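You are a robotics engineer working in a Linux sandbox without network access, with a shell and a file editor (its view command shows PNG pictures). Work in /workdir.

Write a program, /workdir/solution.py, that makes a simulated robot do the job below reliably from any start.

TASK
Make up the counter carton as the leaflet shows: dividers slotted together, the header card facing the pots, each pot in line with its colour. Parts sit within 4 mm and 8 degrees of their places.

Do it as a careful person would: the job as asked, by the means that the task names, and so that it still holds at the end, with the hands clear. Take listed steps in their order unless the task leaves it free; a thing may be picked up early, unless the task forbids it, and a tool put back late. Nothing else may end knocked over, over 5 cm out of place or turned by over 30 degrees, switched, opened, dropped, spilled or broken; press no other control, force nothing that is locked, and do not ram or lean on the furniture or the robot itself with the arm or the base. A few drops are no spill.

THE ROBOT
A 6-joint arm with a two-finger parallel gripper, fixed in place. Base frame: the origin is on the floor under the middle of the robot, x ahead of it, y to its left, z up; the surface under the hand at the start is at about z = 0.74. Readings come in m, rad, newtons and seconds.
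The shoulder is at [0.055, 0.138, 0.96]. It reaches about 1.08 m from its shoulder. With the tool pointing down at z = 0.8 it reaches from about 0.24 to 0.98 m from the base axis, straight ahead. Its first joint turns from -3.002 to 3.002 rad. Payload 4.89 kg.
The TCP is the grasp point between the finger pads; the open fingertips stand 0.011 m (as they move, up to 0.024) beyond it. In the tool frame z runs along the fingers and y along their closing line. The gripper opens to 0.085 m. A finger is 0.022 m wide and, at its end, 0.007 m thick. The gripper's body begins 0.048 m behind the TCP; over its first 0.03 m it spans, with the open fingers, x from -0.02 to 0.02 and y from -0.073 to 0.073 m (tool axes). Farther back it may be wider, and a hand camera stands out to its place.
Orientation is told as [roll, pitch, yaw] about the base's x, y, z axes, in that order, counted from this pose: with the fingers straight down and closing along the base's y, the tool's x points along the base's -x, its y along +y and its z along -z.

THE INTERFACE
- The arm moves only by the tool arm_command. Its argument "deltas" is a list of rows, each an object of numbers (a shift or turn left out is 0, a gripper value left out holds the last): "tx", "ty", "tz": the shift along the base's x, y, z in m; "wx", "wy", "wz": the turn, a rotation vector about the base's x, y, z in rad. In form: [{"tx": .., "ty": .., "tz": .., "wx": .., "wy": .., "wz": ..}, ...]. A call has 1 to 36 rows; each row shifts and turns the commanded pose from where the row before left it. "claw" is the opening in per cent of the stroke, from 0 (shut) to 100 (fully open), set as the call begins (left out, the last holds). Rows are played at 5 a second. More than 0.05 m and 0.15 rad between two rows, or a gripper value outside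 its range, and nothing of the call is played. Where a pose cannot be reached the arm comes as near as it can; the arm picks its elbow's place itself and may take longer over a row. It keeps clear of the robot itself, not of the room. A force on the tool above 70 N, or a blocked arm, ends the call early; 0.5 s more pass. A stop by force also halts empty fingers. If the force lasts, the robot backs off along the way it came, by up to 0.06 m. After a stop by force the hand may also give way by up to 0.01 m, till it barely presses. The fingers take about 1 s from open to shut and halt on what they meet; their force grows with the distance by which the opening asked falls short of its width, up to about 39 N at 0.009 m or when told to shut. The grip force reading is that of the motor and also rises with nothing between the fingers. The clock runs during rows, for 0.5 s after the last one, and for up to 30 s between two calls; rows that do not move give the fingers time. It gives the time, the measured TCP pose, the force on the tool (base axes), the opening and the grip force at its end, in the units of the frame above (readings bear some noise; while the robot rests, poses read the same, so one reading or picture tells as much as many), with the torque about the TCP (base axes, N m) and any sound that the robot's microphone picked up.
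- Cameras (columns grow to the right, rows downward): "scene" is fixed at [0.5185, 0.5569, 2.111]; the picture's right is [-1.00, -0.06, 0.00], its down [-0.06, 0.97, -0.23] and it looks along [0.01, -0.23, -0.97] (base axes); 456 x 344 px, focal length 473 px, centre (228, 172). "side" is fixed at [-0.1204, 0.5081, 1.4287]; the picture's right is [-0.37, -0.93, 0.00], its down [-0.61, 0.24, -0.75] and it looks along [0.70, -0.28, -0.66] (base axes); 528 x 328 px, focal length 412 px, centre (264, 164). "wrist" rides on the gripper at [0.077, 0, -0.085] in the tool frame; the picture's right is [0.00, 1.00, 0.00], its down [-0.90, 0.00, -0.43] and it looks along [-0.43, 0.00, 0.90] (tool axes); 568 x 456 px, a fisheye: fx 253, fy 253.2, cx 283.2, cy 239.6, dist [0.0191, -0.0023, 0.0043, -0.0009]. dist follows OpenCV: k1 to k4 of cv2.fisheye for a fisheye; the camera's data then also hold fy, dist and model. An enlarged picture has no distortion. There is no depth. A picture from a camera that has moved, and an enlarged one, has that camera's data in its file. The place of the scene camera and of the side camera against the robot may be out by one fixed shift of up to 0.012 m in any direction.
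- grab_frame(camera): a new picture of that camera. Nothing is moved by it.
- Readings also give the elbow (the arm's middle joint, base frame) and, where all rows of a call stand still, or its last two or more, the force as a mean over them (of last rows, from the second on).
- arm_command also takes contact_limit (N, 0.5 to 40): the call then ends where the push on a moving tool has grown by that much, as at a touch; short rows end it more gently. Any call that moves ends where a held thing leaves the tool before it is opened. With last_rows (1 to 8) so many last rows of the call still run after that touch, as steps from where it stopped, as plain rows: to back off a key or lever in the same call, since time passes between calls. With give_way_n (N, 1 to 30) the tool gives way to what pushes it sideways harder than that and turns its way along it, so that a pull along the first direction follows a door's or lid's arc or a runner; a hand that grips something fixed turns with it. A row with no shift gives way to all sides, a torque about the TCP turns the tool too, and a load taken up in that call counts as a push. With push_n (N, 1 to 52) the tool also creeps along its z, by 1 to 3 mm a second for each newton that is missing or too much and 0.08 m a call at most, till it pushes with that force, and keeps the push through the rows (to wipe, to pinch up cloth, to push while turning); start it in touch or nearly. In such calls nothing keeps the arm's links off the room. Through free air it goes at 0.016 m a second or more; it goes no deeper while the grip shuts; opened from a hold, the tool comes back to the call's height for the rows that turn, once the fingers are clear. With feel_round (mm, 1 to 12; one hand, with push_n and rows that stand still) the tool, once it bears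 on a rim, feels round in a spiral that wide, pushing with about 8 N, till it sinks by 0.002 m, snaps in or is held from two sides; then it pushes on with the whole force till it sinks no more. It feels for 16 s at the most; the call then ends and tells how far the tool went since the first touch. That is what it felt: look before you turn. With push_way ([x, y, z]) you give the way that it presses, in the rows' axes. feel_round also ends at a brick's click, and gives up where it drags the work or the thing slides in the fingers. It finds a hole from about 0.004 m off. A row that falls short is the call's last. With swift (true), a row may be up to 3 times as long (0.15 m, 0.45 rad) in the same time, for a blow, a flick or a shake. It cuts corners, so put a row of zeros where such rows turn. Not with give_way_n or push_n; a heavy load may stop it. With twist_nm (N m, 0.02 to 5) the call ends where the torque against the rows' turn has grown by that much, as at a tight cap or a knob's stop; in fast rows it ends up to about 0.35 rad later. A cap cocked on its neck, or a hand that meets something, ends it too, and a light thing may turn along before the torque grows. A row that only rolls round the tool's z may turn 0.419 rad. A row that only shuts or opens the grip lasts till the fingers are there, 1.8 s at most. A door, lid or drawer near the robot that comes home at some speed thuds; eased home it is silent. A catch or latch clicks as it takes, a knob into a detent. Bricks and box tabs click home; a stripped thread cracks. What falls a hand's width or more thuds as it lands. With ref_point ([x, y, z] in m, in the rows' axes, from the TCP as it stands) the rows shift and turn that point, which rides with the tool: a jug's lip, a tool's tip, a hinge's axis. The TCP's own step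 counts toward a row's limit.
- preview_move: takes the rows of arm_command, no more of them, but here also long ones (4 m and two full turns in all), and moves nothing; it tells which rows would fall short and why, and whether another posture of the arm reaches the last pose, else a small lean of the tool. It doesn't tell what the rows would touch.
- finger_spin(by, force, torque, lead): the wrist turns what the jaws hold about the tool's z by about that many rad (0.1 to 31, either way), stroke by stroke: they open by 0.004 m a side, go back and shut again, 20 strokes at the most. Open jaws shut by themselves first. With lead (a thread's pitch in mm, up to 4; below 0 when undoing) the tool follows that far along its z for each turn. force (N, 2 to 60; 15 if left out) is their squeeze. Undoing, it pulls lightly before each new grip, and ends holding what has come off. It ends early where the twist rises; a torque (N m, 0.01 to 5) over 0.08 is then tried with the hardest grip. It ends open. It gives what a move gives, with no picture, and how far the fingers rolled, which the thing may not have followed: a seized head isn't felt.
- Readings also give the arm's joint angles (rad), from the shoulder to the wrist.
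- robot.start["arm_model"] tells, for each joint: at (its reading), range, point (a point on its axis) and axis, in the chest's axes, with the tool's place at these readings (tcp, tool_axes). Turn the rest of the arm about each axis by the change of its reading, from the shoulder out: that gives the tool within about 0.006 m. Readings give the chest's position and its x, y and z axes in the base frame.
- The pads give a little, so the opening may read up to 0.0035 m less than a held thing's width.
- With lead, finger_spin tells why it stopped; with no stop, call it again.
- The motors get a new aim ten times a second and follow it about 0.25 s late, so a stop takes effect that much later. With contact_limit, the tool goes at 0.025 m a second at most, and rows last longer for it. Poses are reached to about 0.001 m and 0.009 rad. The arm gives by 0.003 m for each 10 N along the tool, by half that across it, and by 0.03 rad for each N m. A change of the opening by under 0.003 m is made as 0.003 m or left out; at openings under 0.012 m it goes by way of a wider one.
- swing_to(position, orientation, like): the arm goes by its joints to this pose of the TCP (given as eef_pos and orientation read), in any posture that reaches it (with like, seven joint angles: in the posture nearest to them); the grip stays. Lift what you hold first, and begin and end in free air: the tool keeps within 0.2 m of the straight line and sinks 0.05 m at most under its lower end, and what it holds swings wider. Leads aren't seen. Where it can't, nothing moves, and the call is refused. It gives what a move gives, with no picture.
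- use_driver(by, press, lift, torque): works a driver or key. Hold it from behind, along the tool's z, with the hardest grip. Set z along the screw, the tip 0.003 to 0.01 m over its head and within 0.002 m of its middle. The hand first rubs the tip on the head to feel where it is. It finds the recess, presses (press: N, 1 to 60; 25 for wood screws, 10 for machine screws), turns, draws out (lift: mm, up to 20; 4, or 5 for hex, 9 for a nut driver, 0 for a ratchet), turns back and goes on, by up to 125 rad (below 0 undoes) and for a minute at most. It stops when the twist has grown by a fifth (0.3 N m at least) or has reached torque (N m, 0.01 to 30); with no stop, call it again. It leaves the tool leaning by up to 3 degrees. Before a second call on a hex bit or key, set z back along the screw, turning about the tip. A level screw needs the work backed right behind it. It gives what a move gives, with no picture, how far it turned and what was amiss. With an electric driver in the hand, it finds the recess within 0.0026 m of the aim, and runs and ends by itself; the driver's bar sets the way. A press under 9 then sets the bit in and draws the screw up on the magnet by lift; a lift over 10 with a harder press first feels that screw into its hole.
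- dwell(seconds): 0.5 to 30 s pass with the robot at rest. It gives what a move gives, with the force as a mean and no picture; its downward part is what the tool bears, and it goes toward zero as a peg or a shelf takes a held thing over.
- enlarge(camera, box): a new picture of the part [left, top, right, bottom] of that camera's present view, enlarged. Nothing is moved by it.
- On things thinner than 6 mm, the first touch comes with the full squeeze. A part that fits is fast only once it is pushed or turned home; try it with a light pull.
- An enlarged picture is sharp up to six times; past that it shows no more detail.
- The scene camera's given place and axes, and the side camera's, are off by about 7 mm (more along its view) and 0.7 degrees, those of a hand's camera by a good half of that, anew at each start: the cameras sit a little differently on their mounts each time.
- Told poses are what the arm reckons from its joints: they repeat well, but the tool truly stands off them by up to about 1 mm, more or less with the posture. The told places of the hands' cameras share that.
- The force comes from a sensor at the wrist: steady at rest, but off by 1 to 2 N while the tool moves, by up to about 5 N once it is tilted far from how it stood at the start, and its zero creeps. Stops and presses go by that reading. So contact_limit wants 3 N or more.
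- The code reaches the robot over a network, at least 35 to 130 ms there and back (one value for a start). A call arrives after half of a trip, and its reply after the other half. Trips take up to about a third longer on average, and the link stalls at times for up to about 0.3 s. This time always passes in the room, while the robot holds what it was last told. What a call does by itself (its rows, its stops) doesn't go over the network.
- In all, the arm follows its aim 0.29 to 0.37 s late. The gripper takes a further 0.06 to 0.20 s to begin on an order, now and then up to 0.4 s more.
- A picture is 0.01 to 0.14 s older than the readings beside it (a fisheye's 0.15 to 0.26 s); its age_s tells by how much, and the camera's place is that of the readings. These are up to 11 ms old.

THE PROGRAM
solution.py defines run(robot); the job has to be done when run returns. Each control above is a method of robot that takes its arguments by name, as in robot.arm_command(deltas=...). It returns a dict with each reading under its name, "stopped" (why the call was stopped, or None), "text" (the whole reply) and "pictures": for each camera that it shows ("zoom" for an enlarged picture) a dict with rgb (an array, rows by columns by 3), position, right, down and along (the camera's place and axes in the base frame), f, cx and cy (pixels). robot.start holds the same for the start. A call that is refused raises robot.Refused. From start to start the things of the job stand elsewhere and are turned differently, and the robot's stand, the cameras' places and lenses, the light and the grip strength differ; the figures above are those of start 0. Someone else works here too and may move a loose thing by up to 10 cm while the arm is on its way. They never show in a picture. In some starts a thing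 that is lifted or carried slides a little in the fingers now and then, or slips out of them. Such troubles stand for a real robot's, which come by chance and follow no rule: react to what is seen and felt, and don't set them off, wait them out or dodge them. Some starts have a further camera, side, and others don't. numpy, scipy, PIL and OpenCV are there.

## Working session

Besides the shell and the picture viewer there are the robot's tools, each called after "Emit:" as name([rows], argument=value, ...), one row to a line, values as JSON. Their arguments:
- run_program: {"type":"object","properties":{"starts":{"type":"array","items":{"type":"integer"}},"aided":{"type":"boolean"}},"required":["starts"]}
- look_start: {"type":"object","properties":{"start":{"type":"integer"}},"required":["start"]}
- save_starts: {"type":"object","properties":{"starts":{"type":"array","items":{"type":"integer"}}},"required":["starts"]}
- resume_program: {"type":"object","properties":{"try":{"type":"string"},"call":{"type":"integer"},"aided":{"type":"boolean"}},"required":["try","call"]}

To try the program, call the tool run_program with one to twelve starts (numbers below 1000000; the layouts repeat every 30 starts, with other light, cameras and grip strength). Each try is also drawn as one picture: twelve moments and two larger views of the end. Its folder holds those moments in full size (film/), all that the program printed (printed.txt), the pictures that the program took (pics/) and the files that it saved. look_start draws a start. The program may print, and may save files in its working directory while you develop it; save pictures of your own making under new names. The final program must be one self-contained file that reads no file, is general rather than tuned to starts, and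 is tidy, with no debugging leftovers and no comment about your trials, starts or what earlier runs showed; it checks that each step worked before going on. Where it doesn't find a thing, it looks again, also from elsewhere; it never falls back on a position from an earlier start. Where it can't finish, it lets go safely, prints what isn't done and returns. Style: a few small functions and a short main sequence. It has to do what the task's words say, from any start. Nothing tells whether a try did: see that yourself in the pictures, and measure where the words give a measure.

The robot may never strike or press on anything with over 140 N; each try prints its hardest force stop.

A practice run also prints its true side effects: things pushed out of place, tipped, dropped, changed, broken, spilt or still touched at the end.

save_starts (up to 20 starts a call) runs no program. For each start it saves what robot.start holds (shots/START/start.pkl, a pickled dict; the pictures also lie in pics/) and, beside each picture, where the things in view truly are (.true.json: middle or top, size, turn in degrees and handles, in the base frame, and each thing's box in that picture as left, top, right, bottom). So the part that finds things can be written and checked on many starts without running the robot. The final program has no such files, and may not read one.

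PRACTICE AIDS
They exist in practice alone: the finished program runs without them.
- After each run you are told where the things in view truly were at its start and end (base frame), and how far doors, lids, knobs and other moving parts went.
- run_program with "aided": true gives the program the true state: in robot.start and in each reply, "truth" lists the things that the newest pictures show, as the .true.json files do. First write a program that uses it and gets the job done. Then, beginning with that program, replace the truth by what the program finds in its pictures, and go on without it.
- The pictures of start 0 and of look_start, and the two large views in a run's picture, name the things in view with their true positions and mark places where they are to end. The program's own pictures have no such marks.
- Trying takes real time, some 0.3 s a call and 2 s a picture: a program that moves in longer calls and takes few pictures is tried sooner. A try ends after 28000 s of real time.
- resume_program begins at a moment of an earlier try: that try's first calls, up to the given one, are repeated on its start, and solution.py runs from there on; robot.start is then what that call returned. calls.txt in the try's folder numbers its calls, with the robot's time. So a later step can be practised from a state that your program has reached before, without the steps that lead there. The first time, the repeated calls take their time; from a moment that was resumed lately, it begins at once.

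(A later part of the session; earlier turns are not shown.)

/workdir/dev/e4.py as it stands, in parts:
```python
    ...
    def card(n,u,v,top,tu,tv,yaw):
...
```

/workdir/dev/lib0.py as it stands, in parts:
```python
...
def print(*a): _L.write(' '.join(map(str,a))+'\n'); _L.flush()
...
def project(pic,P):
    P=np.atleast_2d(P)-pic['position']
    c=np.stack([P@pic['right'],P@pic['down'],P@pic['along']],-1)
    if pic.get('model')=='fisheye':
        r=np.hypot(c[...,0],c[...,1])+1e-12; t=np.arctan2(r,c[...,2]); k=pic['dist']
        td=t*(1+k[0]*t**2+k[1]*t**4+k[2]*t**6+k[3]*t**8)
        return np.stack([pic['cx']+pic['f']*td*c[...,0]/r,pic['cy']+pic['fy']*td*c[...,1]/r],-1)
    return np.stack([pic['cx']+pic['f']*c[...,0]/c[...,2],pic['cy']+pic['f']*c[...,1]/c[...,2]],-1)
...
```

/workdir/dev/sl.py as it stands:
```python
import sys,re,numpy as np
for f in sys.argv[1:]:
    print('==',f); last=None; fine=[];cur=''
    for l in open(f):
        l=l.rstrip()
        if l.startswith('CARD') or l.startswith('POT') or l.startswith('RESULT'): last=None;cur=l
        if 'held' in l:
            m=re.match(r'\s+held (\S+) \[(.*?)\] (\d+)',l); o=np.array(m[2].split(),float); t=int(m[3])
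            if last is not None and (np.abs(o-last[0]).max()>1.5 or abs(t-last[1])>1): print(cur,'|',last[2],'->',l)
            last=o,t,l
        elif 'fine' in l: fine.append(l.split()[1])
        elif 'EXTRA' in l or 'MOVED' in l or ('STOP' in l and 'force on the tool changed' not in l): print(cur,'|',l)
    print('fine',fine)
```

Emit:
run_program(starts=[7,11,13,17,50,86,118,1006], aided=true)

```text
start 7: the program ran to its end; ended at 458 s after 306 calls; force stops 0; side effects: none; picture: runs/010_start7/film.png
truly, at the start (base frame, m): long divider middle [0.534, 0.513, 0.768], turned -135.0 degrees; short divider middle [0.569, 0.477, 0.768], turned -135.0 degrees; long divider middle [0.463, 0.583, 0.768], turned -135.0 degrees; short divider middle [0.499, 0.548, 0.768], turned -135.0 degrees; red bolt pot middle [0.643, 0.285, 0.779], turned -141.0 degrees; red bolt pot middle [0.81, -0.001, 0.779], turned -71.0 degrees; red bolt pot middle [0.998, 0.329, 0.759], turned -46.0 degrees; blue nut pot middle [0.556, 0.254, 0.779], turned -10.0 degrees; blue nut pot middle [0.822, 0.249, 0.779], turned -29.0 degrees; blue nut pot middle [0.721, 0.152, 0.779], turned -7.0 degrees; yellow washer pot middle [0.991, 0.148, 0.779], turned -153.0 degrees; yellow washer pot middle [0.749, 0.062, 0.779], turned 88.0 degrees; yellow washer pot middle [0.896, 0.076, 0.779], turned 163.0 degrees; header card middle [0.426, 0.621, 0.811], turned 45.0 degrees
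truly, at the end (base frame, m): long divider middle [0.71, 0.406, 0.772], turned 135.0 degrees; short divider middle [0.713, 0.369, 0.772], turned -135.0 degrees; long divider middle [0.677, 0.372, 0.772], turned 135.0 degrees; short divider middle [0.674, 0.408, 0.772], turned -135.0 degrees; red bolt pot middle [0.688, 0.461, 0.783], turned 179.0 degrees; red bolt pot middle [0.654, 0.428, 0.783], turned -67.0 degrees; red bolt pot middle [0.998, 0.329, 0.759], turned -46.0 degrees; blue nut pot middle [0.727, 0.422, 0.783], turned -5.0 degrees; blue nut pot middle [0.693, 0.389, 0.783], turned -25.0 degrees; blue nut pot middle [0.66, 0.356, 0.783], turned 28.0 degrees; yellow washer pot middle [0.991, 0.148, 0.779], turned -153.0 degrees; yellow washer pot middle [0.765, 0.383, 0.783], turned 108.0 degrees; yellow washer pot middle [0.732, 0.35, 0.783], turned 168.0 degrees; header card middle [0.746, 0.442, 0.815], turned -45.0 degrees; counter carton middle [0.696, 0.392, 0.774], turned -45.0 degrees; carton kit board middle [0.661, 0.357, 0.754], turned -45.0 degrees

start 11: the program ran to its end; ended at 414 s after 272 calls; force stops 0; side effects: none; picture: runs/010_start11/film.png
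truly, at the start (base frame, m): long divider middle [0.569, 0.336, 0.768], turned -135.0 degrees; short divider middle [0.605, 0.301, 0.768], turned -135.0 degrees; long divider middle [0.499, 0.407, 0.768], turned -135.0 degrees; short divider middle [0.534, 0.371, 0.768], turned -135.0 degrees; red bolt pot middle [0.939, -0.197, 0.758], turned 45.0 degrees; red bolt pot middle [0.794, -0.129, 0.779], turned 24.0 degrees; red bolt pot middle [0.718, -0.057, 0.779], turned 151.0 degrees; blue nut pot middle [0.928, -0.068, 0.779], turned 122.0 degrees; blue nut pot middle [1.042, -0.001, 0.779], turned -171.0 degrees; blue nut pot middle [0.692, 0.011, 0.779], turned 78.0 degrees; yellow washer pot middle [0.834, 0.07, 0.779], turned -57.0 degrees; yellow washer pot middle [0.603, 0.146, 0.779], turned 97.0 degrees; yellow washer pot middle [1.033, 0.152, 0.759], turned 125.0 degrees; header card middle [0.461, 0.444, 0.811], turned 45.0 degrees
truly, at the end (base frame, m): long divider middle [0.745, 0.229, 0.772], turned 135.0 degrees; short divider middle [0.748, 0.193, 0.772], turned -135.0 degrees; long divider middle [0.712, 0.196, 0.772], turned 135.0 degrees; short divider middle [0.709, 0.232, 0.772], turned -135.0 degrees; red bolt pot middle [0.939, -0.197, 0.758], turned 45.0 degrees; red bolt pot middle [0.722, 0.285, 0.783], turned 28.0 degrees; red bolt pot middle [0.689, 0.251, 0.783], turned -159.0 degrees; blue nut pot middle [0.762, 0.246, 0.783], turned 127.0 degrees; blue nut pot middle [1.042, -0.001, 0.779], turned -171.0 degrees; blue nut pot middle [0.729, 0.212, 0.783], turned 83.0 degrees; yellow washer pot middle [0.8, 0.208, 0.783], turned -52.0 degrees; yellow washer pot middle [0.768, 0.173, 0.783], turned 72.0 degrees; yellow washer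 pot middle [1.033, 0.152, 0.759], turned 125.0 degrees; header card middle [0.782, 0.265, 0.815], turned -45.0 degrees; counter carton middle [0.731, 0.215, 0.774], turned -45.0 degrees; carton kit board middle [0.696, 0.18, 0.754], turned -45.0 degrees
truly, parts that move: mailer left inner wall turns from 90 (shut) to 0 (open) degrees: 0 at the start, 0 to 0 on the way, 0 at the end

start 13: the program ran to its end; ended at 431 s after 305 calls; force stops 0; side effects: none; picture: runs/010_start13/film.png
truly, at the start (base frame, m): long divider middle [0.534, 0.371, 0.768], turned -135.0 degrees; short divider middle [0.569, 0.336, 0.768], turned -135.0 degrees; long divider middle [0.463, 0.442, 0.768], turned -135.0 degrees; short divider middle [0.499, 0.407, 0.768], turned -135.0 degrees; red bolt pot middle [0.707, -0.044, 0.779], turned -38.0 degrees; red bolt pot middle [0.863, 0.221, 0.779], turned -127.0 degrees; red bolt pot middle [0.625, 0.091, 0.779], turned 60.0 degrees; blue nut pot middle [0.812, -0.136, 0.779], turned -140.0 degrees; blue nut pot middle [1.011, 0.173, 0.758], turned 134.0 degrees; blue nut pot middle [0.772, -0.008, 0.779], turned 100.0 degrees; yellow washer pot middle [0.895, -0.095, 0.779], turned 102.0 degrees; yellow washer pot middle [1.048, -0.029, 0.758], turned 48.0 degrees; yellow washer pot middle [0.712, 0.071, 0.779], turned -14.0 degrees; header card middle [0.426, 0.479, 0.811], turned 45.0 degrees; counter carton middle [0.696, 0.25, 0.774], turned -45.0 degrees; carton kit board middle [0.661, 0.216, 0.754], turned -45.0 degrees
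truly, at the end (base frame, m): long divider middle [0.71, 0.264, 0.772], turned 135.0 degrees; short divider middle [0.713, 0.228, 0.772], turned -135.0 degrees; long divider middle [0.677, 0.231, 0.772], turned 135.0 degrees; short divider middle [0.674, 0.267, 0.772], turned -135.0 degrees; red bolt pot middle [0.687, 0.32, 0.783], turned -29.0 degrees; red bolt pot middle [0.654, 0.287, 0.783], turned -122.0 degrees; red bolt pot middle [0.621, 0.253, 0.783], turned 65.0 degrees; blue nut pot middle [0.726, 0.281, 0.783], turned -135.0 degrees; blue nut pot middle [1.011, 0.173, 0.758], turned 134.0 degrees; blue nut pot middle [0.694, 0.248, 0.783], turned 105.0 degrees; yellow washer pot middle [0.766, 0.243, 0.783], turned 107.0 degrees; yellow washer pot middle [1.048, -0.029, 0.758], turned 48.0 degrees; yellow washer pot middle [0.732, 0.209, 0.783], turned 21.0 degrees; header card middle [0.752, 0.295, 0.833], turned -45.0 degrees; counter carton middle [0.696, 0.25, 0.774], turned -45.0 degrees; carton kit board middle [0.661, 0.216, 0.754], turned -45.0 degrees

start 17: the program ran to its end; ended at 404 s after 278 calls; force stops 0; side effects: none; picture: runs/010_start17/film.png
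truly, at the start (base frame, m): long divider middle [0.569, 0.407, 0.768], turned -135.0 degrees; short divider middle [0.605, 0.371, 0.768], turned -135.0 degrees; long divider middle [0.499, 0.477, 0.768], turned -135.0 degrees; short divider middle [0.534, 0.442, 0.768], turned -135.0 degrees; red bolt pot middle [0.921, 0.145, 0.779], turned -121.0 degrees; red bolt pot middle [1.066, 0.078, 0.779], turned 6.0 degrees; red bolt pot middle [0.636, 0.138, 0.779], turned -139.0 degrees; blue nut pot middle [0.67, 0.08, 0.779], turned -144.0 degrees; blue nut pot middle [0.573, 0.185, 0.779], turned 23.0 degrees; blue nut pot middle [0.982, -0.004, 0.779], turned -44.0 degrees; yellow washer pot middle [0.808, -0.076, 0.779], turned -57.0 degrees; yellow washer pot middle [0.714, 0.025, 0.779], turned -87.0 degrees; yellow washer pot middle [0.934, -0.142, 0.758], turned -133.0 degrees; header card middle [0.461, 0.515, 0.811], turned 45.0 degrees
truly, at the end (base frame, m): long divider middle [0.746, 0.299, 0.772], turned 135.0 degrees; short divider middle [0.748, 0.263, 0.772], turned -135.0 degrees; long divider middle [0.712, 0.266, 0.772], turned 135.0 degrees; short divider middle [0.709, 0.302, 0.772], turned -135.0 degrees; red bolt pot middle [0.724, 0.355, 0.783], turned -116.0 degrees; red bolt pot middle [1.066, 0.078, 0.779], turned 6.0 degrees; red bolt pot middle [0.69, 0.321, 0.783], turned -89.0 degrees; blue nut pot middle [0.761, 0.316, 0.783], turned -109.0 degrees; blue nut pot middle [0.729, 0.283, 0.783], turned 28.0 degrees; blue nut pot middle [0.982, -0.004, 0.779], turned -44.0 degrees; yellow washer pot middle [0.8, 0.277, 0.783], turned -51.0 degrees; yellow washer pot middle [0.768, 0.245, 0.783], turned -82.0 degrees; yellow washer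 pot middle [0.934, -0.142, 0.758], turned -133.0 degrees; header card middle [0.782, 0.335, 0.815], turned -45.0 degrees; counter carton middle [0.731, 0.285, 0.774], turned -45.0 degrees; carton kit board middle [0.697, 0.251, 0.754], turned -45.0 degrees
truly, parts that move: mailer left inner wall turns from 90 (shut) to 0 (open) degrees: 0 at the start, 0 to 0 on the way, 0 at the end

start 50: the program ran to its end; ended at 441 s after 295 calls; force stops 0; side effects: none; picture: runs/010_start50/film.png
truly, at the start (base frame, m): long divider middle [0.534, 0.513, 0.768], turned -135.0 degrees; short divider middle [0.569, 0.477, 0.768], turned -135.0 degrees; long divider middle [0.463, 0.583, 0.768], turned -135.0 degrees; short divider middle [0.499, 0.548, 0.768], turned -135.0 degrees; red bolt pot middle [0.904, -0.026, 0.758], turned -135.0 degrees; red bolt pot middle [0.885, 0.107, 0.779], turned 83.0 degrees; red bolt pot middle [0.799, -0.006, 0.779], turned 146.0 degrees; blue nut pot middle [0.645, 0.238, 0.779], turned -101.0 degrees; blue nut pot middle [0.823, 0.231, 0.779], turned 74.0 degrees; blue nut pot middle [0.856, 0.17, 0.779], turned -160.0 degrees; yellow washer pot middle [0.846, 0.346, 0.779], turned 38.0 degrees; yellow washer pot middle [1.018, 0.306, 0.758], turned -46.0 degrees; yellow washer pot middle [0.69, 0.15, 0.779], turned -129.0 degrees; header card middle [0.426, 0.621, 0.811], turned 45.0 degrees; carton kit board middle [0.661, 0.357, 0.754], turned -45.0 degrees; counter carton middle [0.696, 0.391, 0.774], turned -45.0 degrees
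truly, at the end (base frame, m): long divider middle [0.71, 0.406, 0.772], turned 135.0 degrees; short divider middle [0.713, 0.37, 0.772], turned -135.0 degrees; long divider middle [0.677, 0.373, 0.772], turned 135.0 degrees; short divider middle [0.674, 0.409, 0.772], turned -135.0 degrees; red bolt pot middle [0.904, -0.026, 0.758], turned -135.0 degrees; red bolt pot middle [0.688, 0.461, 0.783], turned 133.0 degrees; red bolt pot middle [0.654, 0.428, 0.783], turned 151.0 degrees; blue nut pot middle [0.727, 0.422, 0.783], turned -155.0 degrees; blue nut pot middle [0.694, 0.389, 0.783], turned 124.0 degrees; blue nut pot middle [0.66, 0.356, 0.783], turned -155.0 degrees; yellow washer pot middle [0.764, 0.383, 0.783], turned 58.0 degrees; yellow washer pot middle [1.018, 0.306, 0.758], turned -46.0 degrees; yellow washer pot middle [0.733, 0.35, 0.783], turned -124.0 degrees; header card middle [0.746, 0.442, 0.815], turned -45.0 degrees; counter carton middle [0.696, 0.392, 0.774], turned -45.0 degrees; carton kit board middle [0.661, 0.357, 0.754], turned -45.0 degrees

start 86: the program ran to its end; ended at 395 s after 272 calls; force stops 0; side effects: none; picture: runs/010_start86/film.png
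truly, at the start (base frame, m): long divider middle [0.569, 0.407, 0.768], turned -135.0 degrees; short divider middle [0.605, 0.371, 0.768], turned -135.0 degrees; long divider middle [0.499, 0.477, 0.768], turned -135.0 degrees; short divider middle [0.534, 0.442, 0.768], turned -135.0 degrees; red bolt pot middle [0.871, 0.076, 0.779], turned -168.0 degrees; red bolt pot middle [1.034, 0.122, 0.779], turned -159.0 degrees; red bolt pot middle [0.644, 0.128, 0.779], turned 90.0 degrees; blue nut pot middle [0.899, -0.017, 0.779], turned -61.0 degrees; blue nut pot middle [0.795, 0.156, 0.779], turned -81.0 degrees; blue nut pot middle [0.977, -0.094, 0.758], turned -132.0 degrees; yellow washer pot middle [1.097, 0.025, 0.758], turned -132.0 degrees; yellow washer pot middle [0.924, 0.251, 0.779], turned -161.0 degrees; yellow washer pot middle [0.803, -0.019, 0.779], turned 153.0 degrees; header card middle [0.461, 0.515, 0.811], turned 45.0 degrees
truly, at the end (base frame, m): long divider middle [0.745, 0.3, 0.772], turned 135.0 degrees; short divider middle [0.748, 0.264, 0.772], turned -135.0 degrees; long divider middle [0.712, 0.267, 0.772], turned 135.0 degrees; short divider middle [0.709, 0.302, 0.772], turned -135.0 degrees; red bolt pot middle [0.723, 0.356, 0.783], turned -148.0 degrees; red bolt pot middle [1.034, 0.122, 0.779], turned -159.0 degrees; red bolt pot middle [0.69, 0.322, 0.783], turned 95.0 degrees; blue nut pot middle [0.762, 0.316, 0.783], turned -56.0 degrees; blue nut pot middle [0.73, 0.283, 0.783], turned -31.0 degrees; blue nut pot middle [0.977, -0.094, 0.758], turned -132.0 degrees; yellow washer pot middle [1.097, 0.025, 0.758], turned -132.0 degrees; yellow washer pot middle [0.801, 0.278, 0.783], turned -156.0 degrees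; yellow washer pot middle [0.767, 0.244, 0.783], turned 158.0 degrees; header card middle [0.78, 0.335, 0.815], turned -45.0 degrees; counter carton middle [0.731, 0.286, 0.774], turned -45.0 degrees; carton kit board middle [0.696, 0.251, 0.754], turned -45.0 degrees

start 118: the program ran to its end; ended at 430 s after 292 calls; force stops 0; side effects: none; picture: runs/010_start118/film.png
truly, at the start (base frame, m): long divider middle [0.569, 0.336, 0.768], turned -135.0 degrees; short divider middle [0.605, 0.301, 0.768], turned -135.0 degrees; long divider middle [0.499, 0.407, 0.768], turned -135.0 degrees; short divider middle [0.534, 0.371, 0.768], turned -135.0 degrees; red bolt pot middle [0.688, -0.015, 0.779], turned 56.0 degrees; red bolt pot middle [0.802, 0.088, 0.779], turned -5.0 degrees; red bolt pot middle [0.499, 0.219, 0.779], turned -169.0 degrees; blue nut pot middle [0.867, 0.242, 0.779], turned -141.0 degrees; blue nut pot middle [0.654, 0.037, 0.779], turned 144.0 degrees; blue nut pot middle [0.808, -0.144, 0.779], turned 115.0 degrees; yellow washer pot middle [1.037, 0.062, 0.779], turned -152.0 degrees; yellow washer pot middle [0.572, 0.125, 0.779], turned -150.0 degrees; yellow washer pot middle [0.924, 0.179, 0.779], turned -66.0 degrees; header card middle [0.461, 0.444, 0.811], turned 45.0 degrees; carton kit board middle [0.697, 0.18, 0.754], turned -45.0 degrees; counter carton middle [0.731, 0.215, 0.774], turned -45.0 degrees
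truly, at the end (base frame, m): long divider middle [0.745, 0.229, 0.772], turned 135.0 degrees; short divider middle [0.748, 0.192, 0.772], turned -135.0 degrees; long divider middle [0.712, 0.196, 0.772], turned 135.0 degrees; short divider middle [0.709, 0.232, 0.772], turned -135.0 degrees; red bolt pot middle [0.723, 0.284, 0.783], turned 106.0 degrees; red bolt pot middle [0.69, 0.251, 0.783], turned 44.0 degrees; red bolt pot middle [0.657, 0.218, 0.783], turned -164.0 degrees; blue nut pot middle [0.762, 0.245, 0.783], turned -151.0 degrees; blue nut pot middle [0.729, 0.212, 0.783], turned 150.0 degrees; blue nut pot middle [0.695, 0.179, 0.783], turned 121.0 degrees; yellow washer pot middle [1.037, 0.062, 0.779], turned -152.0 degrees; yellow washer pot middle [0.801, 0.207, 0.783], turned -145.0 degrees; yellow washer pot middle [0.768, 0.173, 0.783], turned -61.0 degrees; header card middle [0.781, 0.264, 0.815], turned -45.0 degrees; counter carton middle [0.731, 0.215, 0.774], turned -45.0 degrees; carton kit board middle [0.697, 0.18, 0.754], turned -45.0 degrees

start 1006: the program ran to its end; ended at 433 s after 291 calls; force stops 0; side effects: none; picture: runs/010_start1006/film.png
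truly, at the start (base frame, m): long divider middle [0.499, 0.477, 0.768], turned -135.0 degrees; short divider middle [0.534, 0.442, 0.768], turned -135.0 degrees; long divider middle [0.428, 0.548, 0.768], turned -135.0 degrees; short divider middle [0.463, 0.513, 0.768], turned -135.0 degrees; red bolt pot middle [0.593, 0.152, 0.779], turned -92.0 degrees; red bolt pot middle [0.839, 0.094, 0.779], turned -45.0 degrees; red bolt pot middle [0.725, 0.048, 0.779], turned 129.0 degrees; blue nut pot middle [0.844, 0.327, 0.779], turned -106.0 degrees; blue nut pot middle [1.031, 0.111, 0.759], turned -132.0 degrees; blue nut pot middle [0.986, 0.269, 0.758], turned -45.0 degrees; yellow washer pot middle [0.638, 0.1, 0.779], turned 31.0 degrees; yellow washer pot middle [0.776, 0.283, 0.779], turned -137.0 degrees; yellow washer pot middle [0.911, 0.071, 0.779], turned 105.0 degrees; header card middle [0.39, 0.585, 0.811], turned 45.0 degrees
truly, at the end (base frame, m): long divider middle [0.675, 0.371, 0.772], turned 135.0 degrees; short divider middle [0.678, 0.334, 0.772], turned -135.0 degrees; long divider middle [0.641, 0.337, 0.772], turned 135.0 degrees; short divider middle [0.639, 0.373, 0.772], turned -135.0 degrees; red bolt pot middle [0.653, 0.425, 0.783], turned -56.0 degrees; red bolt pot middle [0.62, 0.393, 0.783], turned -40.0 degrees; red bolt pot middle [0.586, 0.36, 0.783], turned 133.0 degrees; blue nut pot middle [0.69, 0.387, 0.783], turned -100.0 degrees; blue nut pot middle [1.031, 0.111, 0.759], turned -132.0 degrees; blue nut pot middle [0.986, 0.269, 0.758], turned -45.0 degrees; yellow washer pot middle [0.696, 0.314, 0.783], turned 36.0 degrees; yellow washer pot middle [0.664, 0.282, 0.783], turned -87.0 degrees; yellow washer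 pot middle [0.911, 0.071, 0.779], turned 105.0 degrees; header card middle [0.711, 0.406, 0.815], turned -45.0 degrees; counter carton middle [0.66, 0.356, 0.774], turned -45.0 degrees; carton kit board middle [0.626, 0.322, 0.754], turned -45.0 degrees
```

```bash
cd /workdir; python3 dev/sl.py runs/010*/log.txt | cut -c1-330
```

```text
== runs/010_start1006/log.txtTraceback (most recent call last):
  File "/workdir/dev/sl.py", line 8, in <module>
    m=re.match(r'\s+held (\S+) \[(.*?)\] (\d+)',l); o=np.array(m[2].split(),float); t=int(m[3])
                                                               ~^^^
TypeError: 'NoneType' object is not subscriptable
```

```bash
cd /workdir; sed -i "s/if 'held' in l:/if l.startswith('   held'):/" dev/sl.py; python3 dev/sl.py runs/010*/log.txt | cut -c1-330; tail -14 runs/010_start13/log.txt | cut -c1-150
```

```text
== runs/010_start1006/log.txt
POT yellow [ 165.4 -148.2   30. ] |    STOP 306.5 [ 0.6  0.1 -0.5] [-0.3, 0.1, -0.5] stopped in row 5: the held thing left the tool; the commanded pose is
POT yellow [ 165.4 -148.2   30. ] |    held 306.5 [ -0.   3. 124.] 1 [0.749, 0.81] 0.0304 0.2 ->    held 309.2 [-41. -69. 125.] 0 [0.749, 0.809] 0.0304 0.0
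POT yellow [ 165.4 -148.2   30. ] |    held 309.2 [-41. -69. 125.] 0 [0.749, 0.809] 0.0304 0.0 ->    held 310.6 [-41. -69.  91.] 0 [0.749, 0.809] 0.0304 0.1
POT yellow [ 165.4 -148.2   30. ] |    held 310.6 [-41. -69.  91.] 0 [0.749, 0.809] 0.0304 0.1 ->    held 314.9 [-40. -69.  33.] 0 [0.749, 0.809] 0.03 0.0
fine ['0', '0', '0', '0', '4']
== runs/010_start11/log.txt
fine ['0', '1', '0', '0', '0']
== runs/010_start118/log.txt
fine ['1', '1', '0', '0', '0']
== runs/010_start13/log.txt
POT red [ 216.  -151.2   30. ] |    held 188.8 [-0. -0. 34.] 0 [0.84, 0.9] 0.0376 28.0 ->    held 192.0 [ 0.  1. 39.] 0 [0.835, 0.895] 0.0372 27.3
POT blue [ 355.3 -142.    30. ] |    held 269.2 [ 1.  0. 35.] 0 [0.839, 0.9] 0.0376 28.1 ->    held 270.5 [-1. -0. 34.] 0 [0.805, 0.865] 0.0376 28.6
fine ['0', '0', '0', '2', '11']
== runs/010_start17/log.txt
fine ['0', '0', '0', '0', '4']
== runs/010_start50/log.txt
fine ['1', '1', '0', '0', '6']
== runs/010_start7/log.txt
POT yellow [ 270.8 -146.5   30. ] |   MOVED [304.7 -99.9  30. ] 0
fine ['1', '2', '0', '0', '9']
== runs/010_start86/log.txt
fine ['0', '0', '0', '0', '1']
grip 388.4 [0.5017, 0.5521, 0.8778] [0.002, -0.007, 0.786] F [-0.6, -0.3, 0.9] [-0.22, -0.65, 0.78] T [0.13, -0.02, -0.01] gap 0.0029 23.7 None {}
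   held 390.3 [ 1.  1. 66.] 0 [0.775, 0.9] 0.0029 23.8
   held 391.8 [ 1.  1. 66.] 0 [0.831, 0.956] 0.0029 23.9
   held 395.4 [ 2.  1. 67.] 0 [0.83, 0.955] 0.0029 24.4
   held 396.7 [ 1.  1. 66.] 0 [0.807, 0.932] 0.0029 23.9
  fine 11
zoom abovez [193, 97, 372, 276] 2.72 times; it has an f, cx and cy of its own
zoom abovefar [227, 325, 336, 434] 3.63 times; it has an f, cx and cy of its own
   STOP 424.7 [ 0.3 -0.1 42.1] [-0.7, -0.4, 0.6] stopped in row 8: the force on the tool changed by as much as was aske
   held 424.7 [ 2.  0. 66.] 0 [0.791, 0.917] 0.0029 23.7
grip 426.4 [0.7449, 0.3004, 0.9201] [0.002, -0.003, -0.779] F [-0.2, -0.5, -0.2] [-0.25, -0.56, 0.18] T [0.07, -0.05, 0.0] gap 0.0141 0.1 None {}
RESULT header (array([  8.1, 120.3,  84. ]), -45.0, 15)
RESULT counter (array([ 0.4, 48.9, 25. ]), -45.0, 0)
zoom end [226, 126, 303, 203] 4.47 times; it has an f, cx and cy of its own
```

```bash
cd /workdir; cat > dev/data.py <<'E'
import pickle,glob,numpy as np,cv2
np.set_printoptions(precision=2,suppress=True,linewidth=200)
U=np.array([1,-1,0])/2**.5; V=np.array([1,1,0])/2**.5; Z=np.array([0,0,1.])
RUNS=sorted(glob.glob('/workdir/runs/009_*')+glob.glob('/workdir/runs/010_*'))
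def load(r): return pickle.load(open(r+'/log.pkl','rb'))
def board(L):
    for e in L:
        for t in e['truth'] or []:
            if 'board' in t['name']:
                B=np.array(t['centre']); return (round((B@U-.015)/.05)*.05+.015)*U+(round((B@V-.02)/.05)*.05+.02)*V+.749*Z
def mont(ims,cols,out='/workdir/pics/a.png',size=None):
    if size: ims=[cv2.resize(i,size,interpolation=cv2.INTER_AREA) for i in ims]
    ims=[np.dstack([i]*3) if i.ndim==2 else i for i in ims]
    H=max(i.shape[0] for i in ims);W=max(i.shape[1] for i in ims)
    M=np.zeros(((len(ims)+cols-1)//cols*H,cols*W,3),np.uint8)
    for k,i in enumerate(ims): M[k//cols*H:k//cols*H+i.shape[0],k%cols*W:k%cols*W+i.shape[1]]=i
    cv2.imwrite(out,M[:,:,::-1])
E
cd dev; python3 - <<'E'
from data import *
ims=[]
for r in [RUNS[3],RUNS[5],RUNS[7],RUNS[10]][1:]+[RUNS[11]]:
    L=load(r); g=lambda t,i:[e for e in L if e['tag']==t][i]['pic']['rgb']
    ims+=[g('over',0),g('cal',3),g('abovez',-1),g('potheld',-1),g('lying',-2)]
mont(ims,5,size=(380,305))
E
```

```text
(no output)
```

View /workdir/pics/a.png

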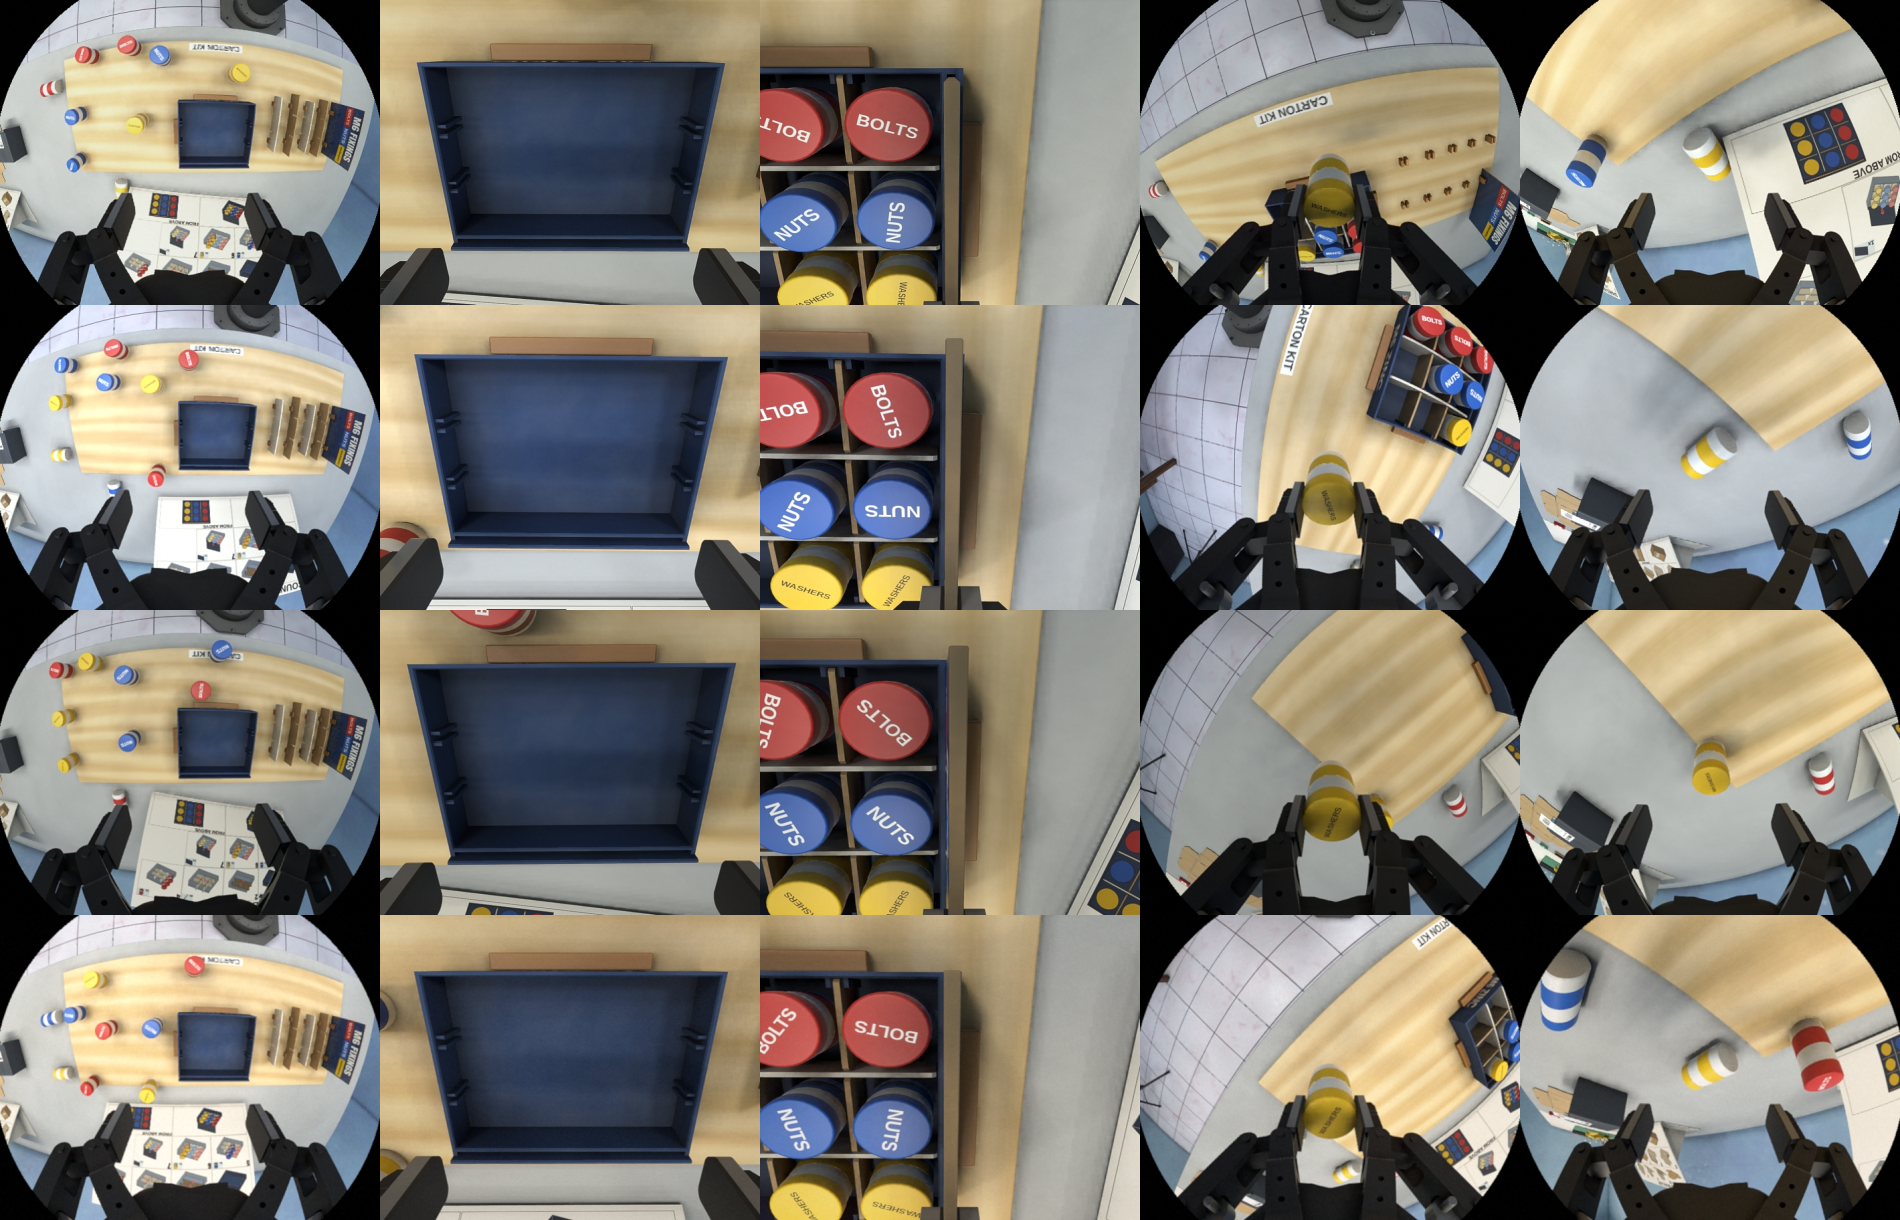

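```bash
mkdir -p /workdir/dev/src; cd /workdir/dev; cat > src/10_head.py <<'E'
"""Makes up the counter carton: long dividers, short dividers, red, blue and yellow pots, header card.

Lengths are in mm. A pose is a 4 x 4 matrix in the base frame. The carton's frame has its origin on the
board under the middle cell, x to the right along the long walls and y toward the header's pocket.
"""
from collections import namedtuple
from itertools import product

import cv2
import numpy as np
from scipy.ndimage import gaussian_filter1d, map_coordinates
from scipy.spatial.transform import Rotation

X, Y, Z = np.eye(3)
DEG = np.pi / 180
norm = np.linalg.norm

TABLE_Z = 740.0
BOARD_THICK = 9.0
BOARD = (-390, -210), (390, 120)                # corners, in the carton's frame
CARTON = (-84, -72), (84, 79)
FLOOR, WALL_TOP, BACK_TOP = 4.0, 44.0, 51.0
E
cat > src/20_geom.py <<'E'


class Trouble(Exception):
    """A step that cannot be finished."""


# ---------------------------------------------------------------- geometry

def pose(place=(0, 0, 0), turn=(0, 0, 0)):
    """The pose(s) with these places and rotation vectors."""
    place, turn = np.broadcast_arrays(np.asarray(place, float), np.asarray(turn, float))
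    out = np.tile(np.eye(4), place.shape[:-1] + (1, 1))
    out[..., :3, :3] = Rotation.from_rotvec(turn.reshape(-1, 3).copy()).as_matrix().reshape(place.shape + (3,))
    out[..., :3, 3] = place
    return out


def place_of(frame):
    return frame[..., :3, 3]


def axis_of(frame, index=2):
    return frame[..., :3, index]


def turn_of(frame):
    return Rotation.from_matrix(frame[..., :3, :3]).as_rotvec()


def inverse(frame):
    return np.linalg.inv(frame)


def shifted(frame, by):
    return pose(by) @ frame


def apply(frame, points):
    """Points given in a frame (or in each of a stack of frames), told in its parent."""
    points = np.asarray(points, float)
    if frame.ndim == 2:
        return points @ frame[:3, :3].T + frame[:3, 3]
    return points @ np.swapaxes(frame[:, :3, :3], 1, 2) + frame[:, None, :3, 3]


def unit(vectors):
    return vectors / (norm(vectors, axis=-1, keepdims=True) + 1e-12)


def angle_between(a, b):
    return np.arccos(np.clip(np.sum(a * b, -1), -1, 1))


def swing(a, b):
    """The shortest rotation vector that takes direction a to direction b."""
    return unit(np.cross(a, b) + 1e-9 * X) * angle_between(a, b)[..., None]


def wrap(angle):
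    return (angle + np.pi) % (2 * np.pi) - np.pi


def box_distance(points, low, high):
    """Signed distance from an axis-aligned box."""
    beyond = np.maximum(np.subtract(low, points), np.subtract(points, high))
    return norm(np.maximum(beyond, 0), axis=-1) + np.minimum(beyond.max(-1), 0)
E
cat > src/30_view.py <<'E'


# ---------------------------------------------------------------- pictures

class View:
    """A picture with its camera; mount is the camera's true pose in its told frame."""

    def __init__(self, picture, mount=np.eye(4)):
        self.rgb = cv2.GaussianBlur(np.asarray(picture["rgb"], np.float32), (0, 0), 0.7)
        self.told = pose(1000 * np.asarray(picture["position"]))
        axes = np.transpose([picture["right"], picture["down"], picture["along"]])
        self.told[:3, :3] = Rotation.from_matrix(axes).as_matrix()
        self.camera = self.told @ mount
        self.bend = picture["dist"] if picture.get("model") == "fisheye" else None
        self.focal = np.array([picture["f"], picture.get("fy", picture["f"])])
        self.centre = np.array([picture["cx"], picture["cy"]]) - 0.5

    def project(self, points, camera=None):
        local = apply(inverse(self.camera if camera is None else camera), points)
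        if self.bend is None:
            return self.centre + self.focal * local[..., :2] / np.maximum(local[..., 2:], 1e-3)
        off = np.arctan2(norm(local[..., :2], axis=-1, keepdims=True), local[..., 2:])
        return self.centre + self.focal * unit(local[..., :2]) * off * np.polyval([*self.bend[::-1], 1], off ** 2)

    def ray(self, pixel):
        flat = (np.asarray(pixel) - self.centre) / self.focal
        if self.bend is None:
            return self.camera[:3, :3] @ unit(np.append(flat, 1))
        off = norm(flat)
        for _ in range(5):
            off = norm(flat) / np.polyval([*self.bend[::-1], 1], off ** 2)
        return self.camera[:3, :3] @ np.append(unit(flat) * np.sin(off), np.cos(off))

    def shows(self, pixels, margin=0):
        return np.all((pixels >= margin) & (pixels <= np.array(self.rgb.shape[1::-1]) - 1 - margin), -1)


def sample(image, pixels):
    if image.ndim == 3:
        return np.stack([sample(image[..., k], pixels) for k in range(image.shape[2])], -1)
    return map_coordinates(image, [pixels[..., 1], pixels[..., 0]], order=1, mode="nearest")


def ramp(values, low, high):
    return np.clip((values - low) / (high - low), 0, 1)


def edge(start, end, outward, count):
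    """Points of a straight outline, each as (place, tangent, outward direction)."""
    places = np.linspace(start, end, count)
    return np.stack(np.broadcast_arrays(places, unit(np.subtract(end, start)), np.asarray(outward, float)), 1)


def edge_normals(view, frame, outline):
    """Where the outline's points are in the picture, and their outward normals there."""
    pixels, ahead, outside = (view.project(apply(frame, outline[:, 0] + 0.2 * step))
                              for step in (0, outline[:, 1], outline[:, 2]))
    normals = unit(ahead - pixels)[..., ::-1] * (1, -1)
    return pixels, normals * np.sign(np.sum(normals * (outside - pixels), -1, keepdims=True))


def find_edges(view, image, frame, outline, reach):
    """For each outline point, the pixel within reach along its normal where the image falls most steeply."""
    pixels, normals = edge_normals(view, frame, outline)
    steps = np.arange(-reach - 2, reach + 2.1, 0.5)
    profiles = sample(image, pixels[:, None] + steps[:, None] * normals[:, None])
    fall = -gaussian_filter1d(profiles, 1.5, axis=1, order=1)
    best = 3 + np.argmax((fall * np.exp(-0.3 * (steps / reach) ** 2))[:, 3:-3], 1)
    before, peak, after = (fall[np.arange(len(best)), best + k] for k in (-1, 0, 1))
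    shift = steps[best] + np.clip(0.25 * (after - before) / np.maximum(2 * peak - before - after, 1e-6), -0.5, 0.5)
    found = pixels + shift[:, None] * normals
    good = (peak > 0.03) & view.shows(found, 4)
    return outline[good, 0], found[good], normals[good]


def fit_outline(views, images, frame, outline_of, slack, reaches, mount_slack=0):
    """Moves frame until the thing's outline lies on the edges of the images (1 on the thing, 0 beside it).

    slack tells how far it may shift and turn in its own axes, mount_slack the same for the camera on its mount.
    reaches are the search distances, round by round. Gives the frame, the mount and the share of outline seen.
    """
    mount = inverse(views[0].told) @ views[0].camera
    scale = np.concatenate([slack, np.broadcast_to(mount_slack, 6)])
    free = np.flatnonzero(scale)

    def moved(change):
        change = (change * scale).reshape(4, 3)
        return frame @ pose(*change[:2]), mount @ pose(*change[2:])

    def misfit(change):
        thing, seat = moved(change)
        return np.concatenate([np.sum((view.project(apply(thing, points), view.told @ seat) - found) * normals, 1)
                               for view, (points, found, normals) in zip(views, edges)])

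    change = np.zeros(12)
    for reach in reaches:
        thing, seat = moved(change)
        edges, total = [], 0
        for view, image in zip(views, images):
            view.camera = view.told @ seat
            eye = place_of(inverse(thing) @ view.camera)
            outline, span = outline_of(eye), max(2.0, reach * view.focal[0] / norm(eye))
            edges.append(find_edges(view, image, thing, outline, span))
            total += len(outline)
        for width in (span, span / 3, span / 6):
            errors = misfit(change)
            slopes = np.stack([(misfit(change + 1e-3 * np.eye(12)[k]) - errors) / 1e-3 for k in free], 1)
            weighted = slopes.T / (1 + (errors / max(width, 0.6)) ** 2) ** 2
            change[free] -= np.linalg.solve(weighted @ slopes + np.eye(len(free)), weighted @ errors + change[free])
    return *moved(change), np.sum(np.abs(misfit(change)) < 1.2) / max(total, 1)
E
cat > src/40_carton.py <<'E'


# ---------------------------------------------------------------- finding the carton

def woodiness(rgb):
    red, green, blue = np.moveaxis(rgb + 8, -1, 0)
    return ramp(red / blue, 1.15, 1.3) * ramp(red / green, 1.6, 1.4) * ramp(red, 50, 80)


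def navy(rgb):
    red, _, blue = np.moveaxis(rgb + 8, -1, 0)
    return ramp(blue / red, 1.2, 1.45) * ramp(red, 125, 100)


def spot_carton(views):
    """The carton's rough pose, from a map of the table top matched with a navy box on a wooden board."""
    cell = 6.0
    ground = np.stack(np.meshgrid(np.arange(-300, 1600, cell), np.arange(-1200, 1200, cell),
                                  [TABLE_Z + 20], indexing="ij"), -1)[:, :, 0]
    layers, looks = 0, 1e-3
    for view in views:
        pixels = view.project(ground)
        rgb, seen = sample(view.rgb, pixels), view.shows(pixels)[..., None]
        layers, looks = layers + seen * np.dstack([woodiness(rgb), navy(rgb)]), looks + seen
    layers = (layers / looks).astype(np.float32)
    half = 78
    around = ground[:2 * half + 1, :2 * half + 1] - ground[half, half]
    best, found = 0.75, None
    for yaw in np.arange(0, 360, 3) * DEG:
        local = apply(pose(turn=-yaw * Z), around)[..., :2]
        off_board, off_carton = box_distance(local, *BOARD), box_distance(local, *CARTON)
        board, beside, carton, rim = (mask / mask.sum() for mask in (
            (off_board < 0) & (off_carton > 0), abs(off_board - 20) < 20, off_carton < 0, abs(off_carton - 20) < 20))
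        match = cv2.matchTemplate(layers, np.dstack([board - beside, carton - rim]).astype(np.float32), cv2.TM_CCORR)
        if match.max() > best:
            row, column = np.unravel_index(match.argmax(), match.shape)
            best, found = match.max(), pose([*ground[row + half, column + half, :2], TABLE_Z + BOARD_THICK], yaw * Z)
    return found


def carton_outline(eye):
    """The outer top edges of those walls whose outer faces are hidden from the eye."""
    (left, front), (right, back) = CARTON
    outline = np.concatenate([edge((left + 4, front, WALL_TOP), (right - 4, front, WALL_TOP), -Y, 40),
                              edge((left + 4, back, BACK_TOP), (right - 4, back, BACK_TOP), Y, 40),
                              edge((left, front + 4, WALL_TOP), (left, back - 8, WALL_TOP), -X, 40),
                              edge((right, front + 4, WALL_TOP), (right, back - 8, WALL_TOP), X, 40)])
    return outline[np.sum((eye - outline[:, 0]) * outline[:, 2], 1) < -3]


def fit_carton(views, carton, slack, reaches, mount_slack=0):
    images = [-view.rgb[..., 0] / np.percentile(view.rgb[..., 0], 85) for view in views]
    return fit_outline(views, images, carton, carton_outline, slack, reaches, mount_slack)
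E
cat > build.sh <<'E'
#!/bin/bash
cd /workdir/dev; cat src/*.py > sol.py
E
chmod +x build.sh; ./build.sh; cat > t3.py <<'E'
from data import *
import sol,time,json
from sol import *
for s in range(30):
    d=pickle.load(open(f'../shots/{s}/start.pkl','rb'))
    th=sum([json.load(open(f))['things'] for f in glob.glob(f'../shots/{s}/pics/*.true.json')],[])
    h=np.array([t for t in th if 'header' in t['name']][0]['centre']); C=(h+.353*U+.025*V)*1000
    o=[]
    for cams in (['scene','wrist','side'],['scene','wrist']):
        t=time.time();c=spot_carton([View(d['pictures'][k]) for k in cams])
        o.append(None if c is None else (np.round(place_of(c)-C)[:2].tolist(),round(turn_of(c)[2]/DEG)))
    print(s,o,round(time.time()-t,1),end=' | ' if s%2==0 else '\n')
E
python3 t3.py; cat > t4.py <<'E'
from data import *
import sol,time
from sol import *
out={}
for r in RUNS:
    L=load(r); B=board(L); C=pose((B+.045*V)*1000,-45*DEG*Z)
    res=[]
    for k in (1,0):
        vs=[View(e['pic']) for e in L if e['tag']=='cal'][k::2]
        c,m,q=fit_carton(vs,C@pose([4,-4,0],[0,0,.02]),[20,20,5,0,0,.1],[15,8,3,1,1],[5,5,5,.02,.02,.02])
        d=inverse(C)@c; print(r[-9:],k,place_of(d),(turn_of(d)[2]/DEG).round(2),'mount',place_of(m),turn_of(m)/DEG,round(q,2))
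        if k: out[r]=(c,m)
pickle.dump(out,open('cal.pkl','wb'))
E
python3 t4.py
```

```text
0 [([13.0, -13.0], -45), ([7.0, -25.0], -45)] 2.0 | 1 [([13.0, -5.0], -45), ([13.0, -5.0], -45)] 2.1
2 [([-1.0, 5.0], -45), ([-1.0, -1.0], -45)] 2.1 | 3 [([2.0, 3.0], -45), ([2.0, 3.0], -45)] 2.0
4 [([9.0, -2.0], -45), ([9.0, -2.0], -45)] 2.1 | 5 [([1.0, 4.0], -45), ([1.0, 4.0], -45)] 2.1
6 [([-5.0, 4.0], -45), ([-11.0, -2.0], -45)] 2.0 | 7 [([3.0, -11.0], -45), ([3.0, -11.0], -45)] 2.0
8 [([1.0, 1.0], -45), ([1.0, 1.0], -45)] 1.9 | 9 [([1.0, -1.0], -45), ([1.0, -1.0], -45)] 1.9
10 [([-3.0, 8.0], -45), ([-9.0, 8.0], -45)] 1.9 | 11 [([4.0, 4.0], -45), ([10.0, 4.0], -42)] 2.0
12 [([3.0, 7.0], -45), ([3.0, 13.0], -45)] 1.9 | 13 [([-9.0, -1.0], -45), ([-9.0, -1.0], -45)] 2.0
14 [([-4.0, 5.0], -45), ([-10.0, -1.0], -45)] 1.9 | 15 [([3.0, 4.0], -45), ([3.0, -8.0], -45)] 1.9
16 [([3.0, 7.0], -45), ([15.0, -5.0], -45)] 1.9 | 17 [([4.0, 11.0], -45), ([4.0, 11.0], -45)] 2.0
18 [([1.0, -1.0], -45), ([1.0, -1.0], -45)] 2.0 | 19 [([1.0, 6.0], -45), ([1.0, 6.0], -45)] 1.9
20 [([3.0, 13.0], -45), ([9.0, 13.0], -45)] 1.4 | 21 [([-3.0, 6.0], -45), ([3.0, 6.0], -42)] 1.4
22 [([1.0, 4.0], -45), ([1.0, 4.0], -45)] 1.4 | 23 [([8.0, -7.0], -45), ([8.0, -13.0], -45)] 1.4
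24 [([1.0, -1.0], -45), ([1.0, -1.0], -45)] 1.4 | 25 [([9.0, -1.0], -45), ([9.0, -1.0], -45)] 1.5
26 [([-2.0, 5.0], -45), ([4.0, 11.0], -42)] 1.6 | 27 [([-3.0, 4.0], -45), ([-9.0, -2.0], -45)] 1.5
28 [([-2.0, 4.0], -45), ([-2.0, -2.0], -45)] 1.5 | 29 [([-3.0, 9.0], -45), ([-3.0, 9.0], -45)] 1.5
09_start1 1 [-0.41  0.4  -0.98] -1.11 mount [ -0.7   -2.56 -10.48] [-0.19 -0.4   1.19] 0.91
09_start1 0 [-0.49  0.43 -2.62] -0.97 mount [ -0.15  -3.49 -10.22] [-0.35 -0.47  1.02] 0.99
09_start2 1 [-0.46  0.27 -1.12] 0.09 mount [ 2.32 -0.42  4.47] [-0.6   0.22 -0.15] 0.93
09_start2 0 [-0.5   0.41 -1.84] -0.38 mount [ 2.78 -0.91  3.81] [-0.74  0.08  0.3 ] 1.0
09_start3 1 [ 0.01  0.8  -0.45] -0.04 mount [-2.19 -4.1   5.74] [-0.51  0.31 -0.4 ] 0.94
09_start3 0 [-0.03  0.82 -0.92] 0.02 mount [-2.24 -4.54  5.47] [-0.65  0.35 -0.44] 0.98
09_start4 1 [ 0.14  0.74 -0.09] 0.04 mount [0.61 2.38 4.04] [-0.51  0.09 -0.07] 0.91
09_start4 0 [ 0.09  0.77 -1.19] -0.06 mount [0.97 1.95 4.16] [-0.6   0.03  0.01] 0.94
start1006 1 [-0.62  0.29 -1.28] -0.13 mount [-1.01 -0.48  6.  ] [-0.15 -0.18  0.32] 0.92
start1006 0 [-0.71  0.27 -1.61] -0.58 mount [-0.62 -0.56  5.67] [-0.2  -0.31  0.74] 0.95
0_start11 1 [ 0.8   0.25 -1.22] -0.23 mount [-0.84 -5.54 -2.53] [-0.29  0.03  0.14] 0.97
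0_start11 0 [ 0.76  0.32 -2.14] -0.35 mount [-0.09 -5.43 -2.28] [-0.28 -0.11  0.19] 1.0
_start118 1 [ 0.1   0.18 -0.09] -0.25 mount [-0.33 -1.2   2.57] [-0.34 -0.01  0.24] 0.96
_start118 0 [ 0.06  0.21 -0.92] -0.05 mount [-0.24 -1.66  2.74] [-0.44  0.03  0.04] 0.97
0_start13 1 [-0.33 -1.   -1.17] -0.07 mount [-0.78  1.08  0.12] [-0.2   0.33 -0.5 ] 0.93
0_start13 0 [-0.39 -1.07 -1.84] -0.25 mount [-1.01  0.39 -0.04] [-0.36  0.39 -0.27] 1.0
0_start17 1 [-0.04 -0.16 -1.53] -0.11 mount [ 4.82 -1.57 -0.69] [-0.29  0.49 -0.07] 0.96
0_start17 0 [-0.01 -0.09 -2.53] -0.02 mount [ 5.26 -2.33 -0.9 ] [-0.46  0.45 -0.2 ] 1.0
0_start50 1 [ 0.55  0.24 -1.05] -0.54 mount [ 2.21  3.39 -1.98] [-0.02 -0.12  0.6 ] 0.93
0_start50 0 [ 0.58  0.25 -1.42] -0.52 mount [ 2.58  2.42 -2.85] [-0.3  -0.18  0.57] 1.0
10_start7 1 [-0.31  0.29 -1.13] -1.04 mount [-1.17 -3.45  9.88] [0.   0.02 1.19] 0.94
10_start7 0 [-0.32  0.37 -1.6 ] -1.09 mount [-1.27 -3.5   9.36] [-0.06  0.05  1.25] 0.95
0_start86 1 [ 0.19  0.26 -0.24] -0.37 mount [-1.04 -1.46 -0.59] [-0.19  0.1   0.22] 0.98
0_start86 0 [ 0.18  0.27 -1.  ] -0.36 mount [-0.61 -2.25 -1.05] [-0.38  0.05  0.18] 0.99
```

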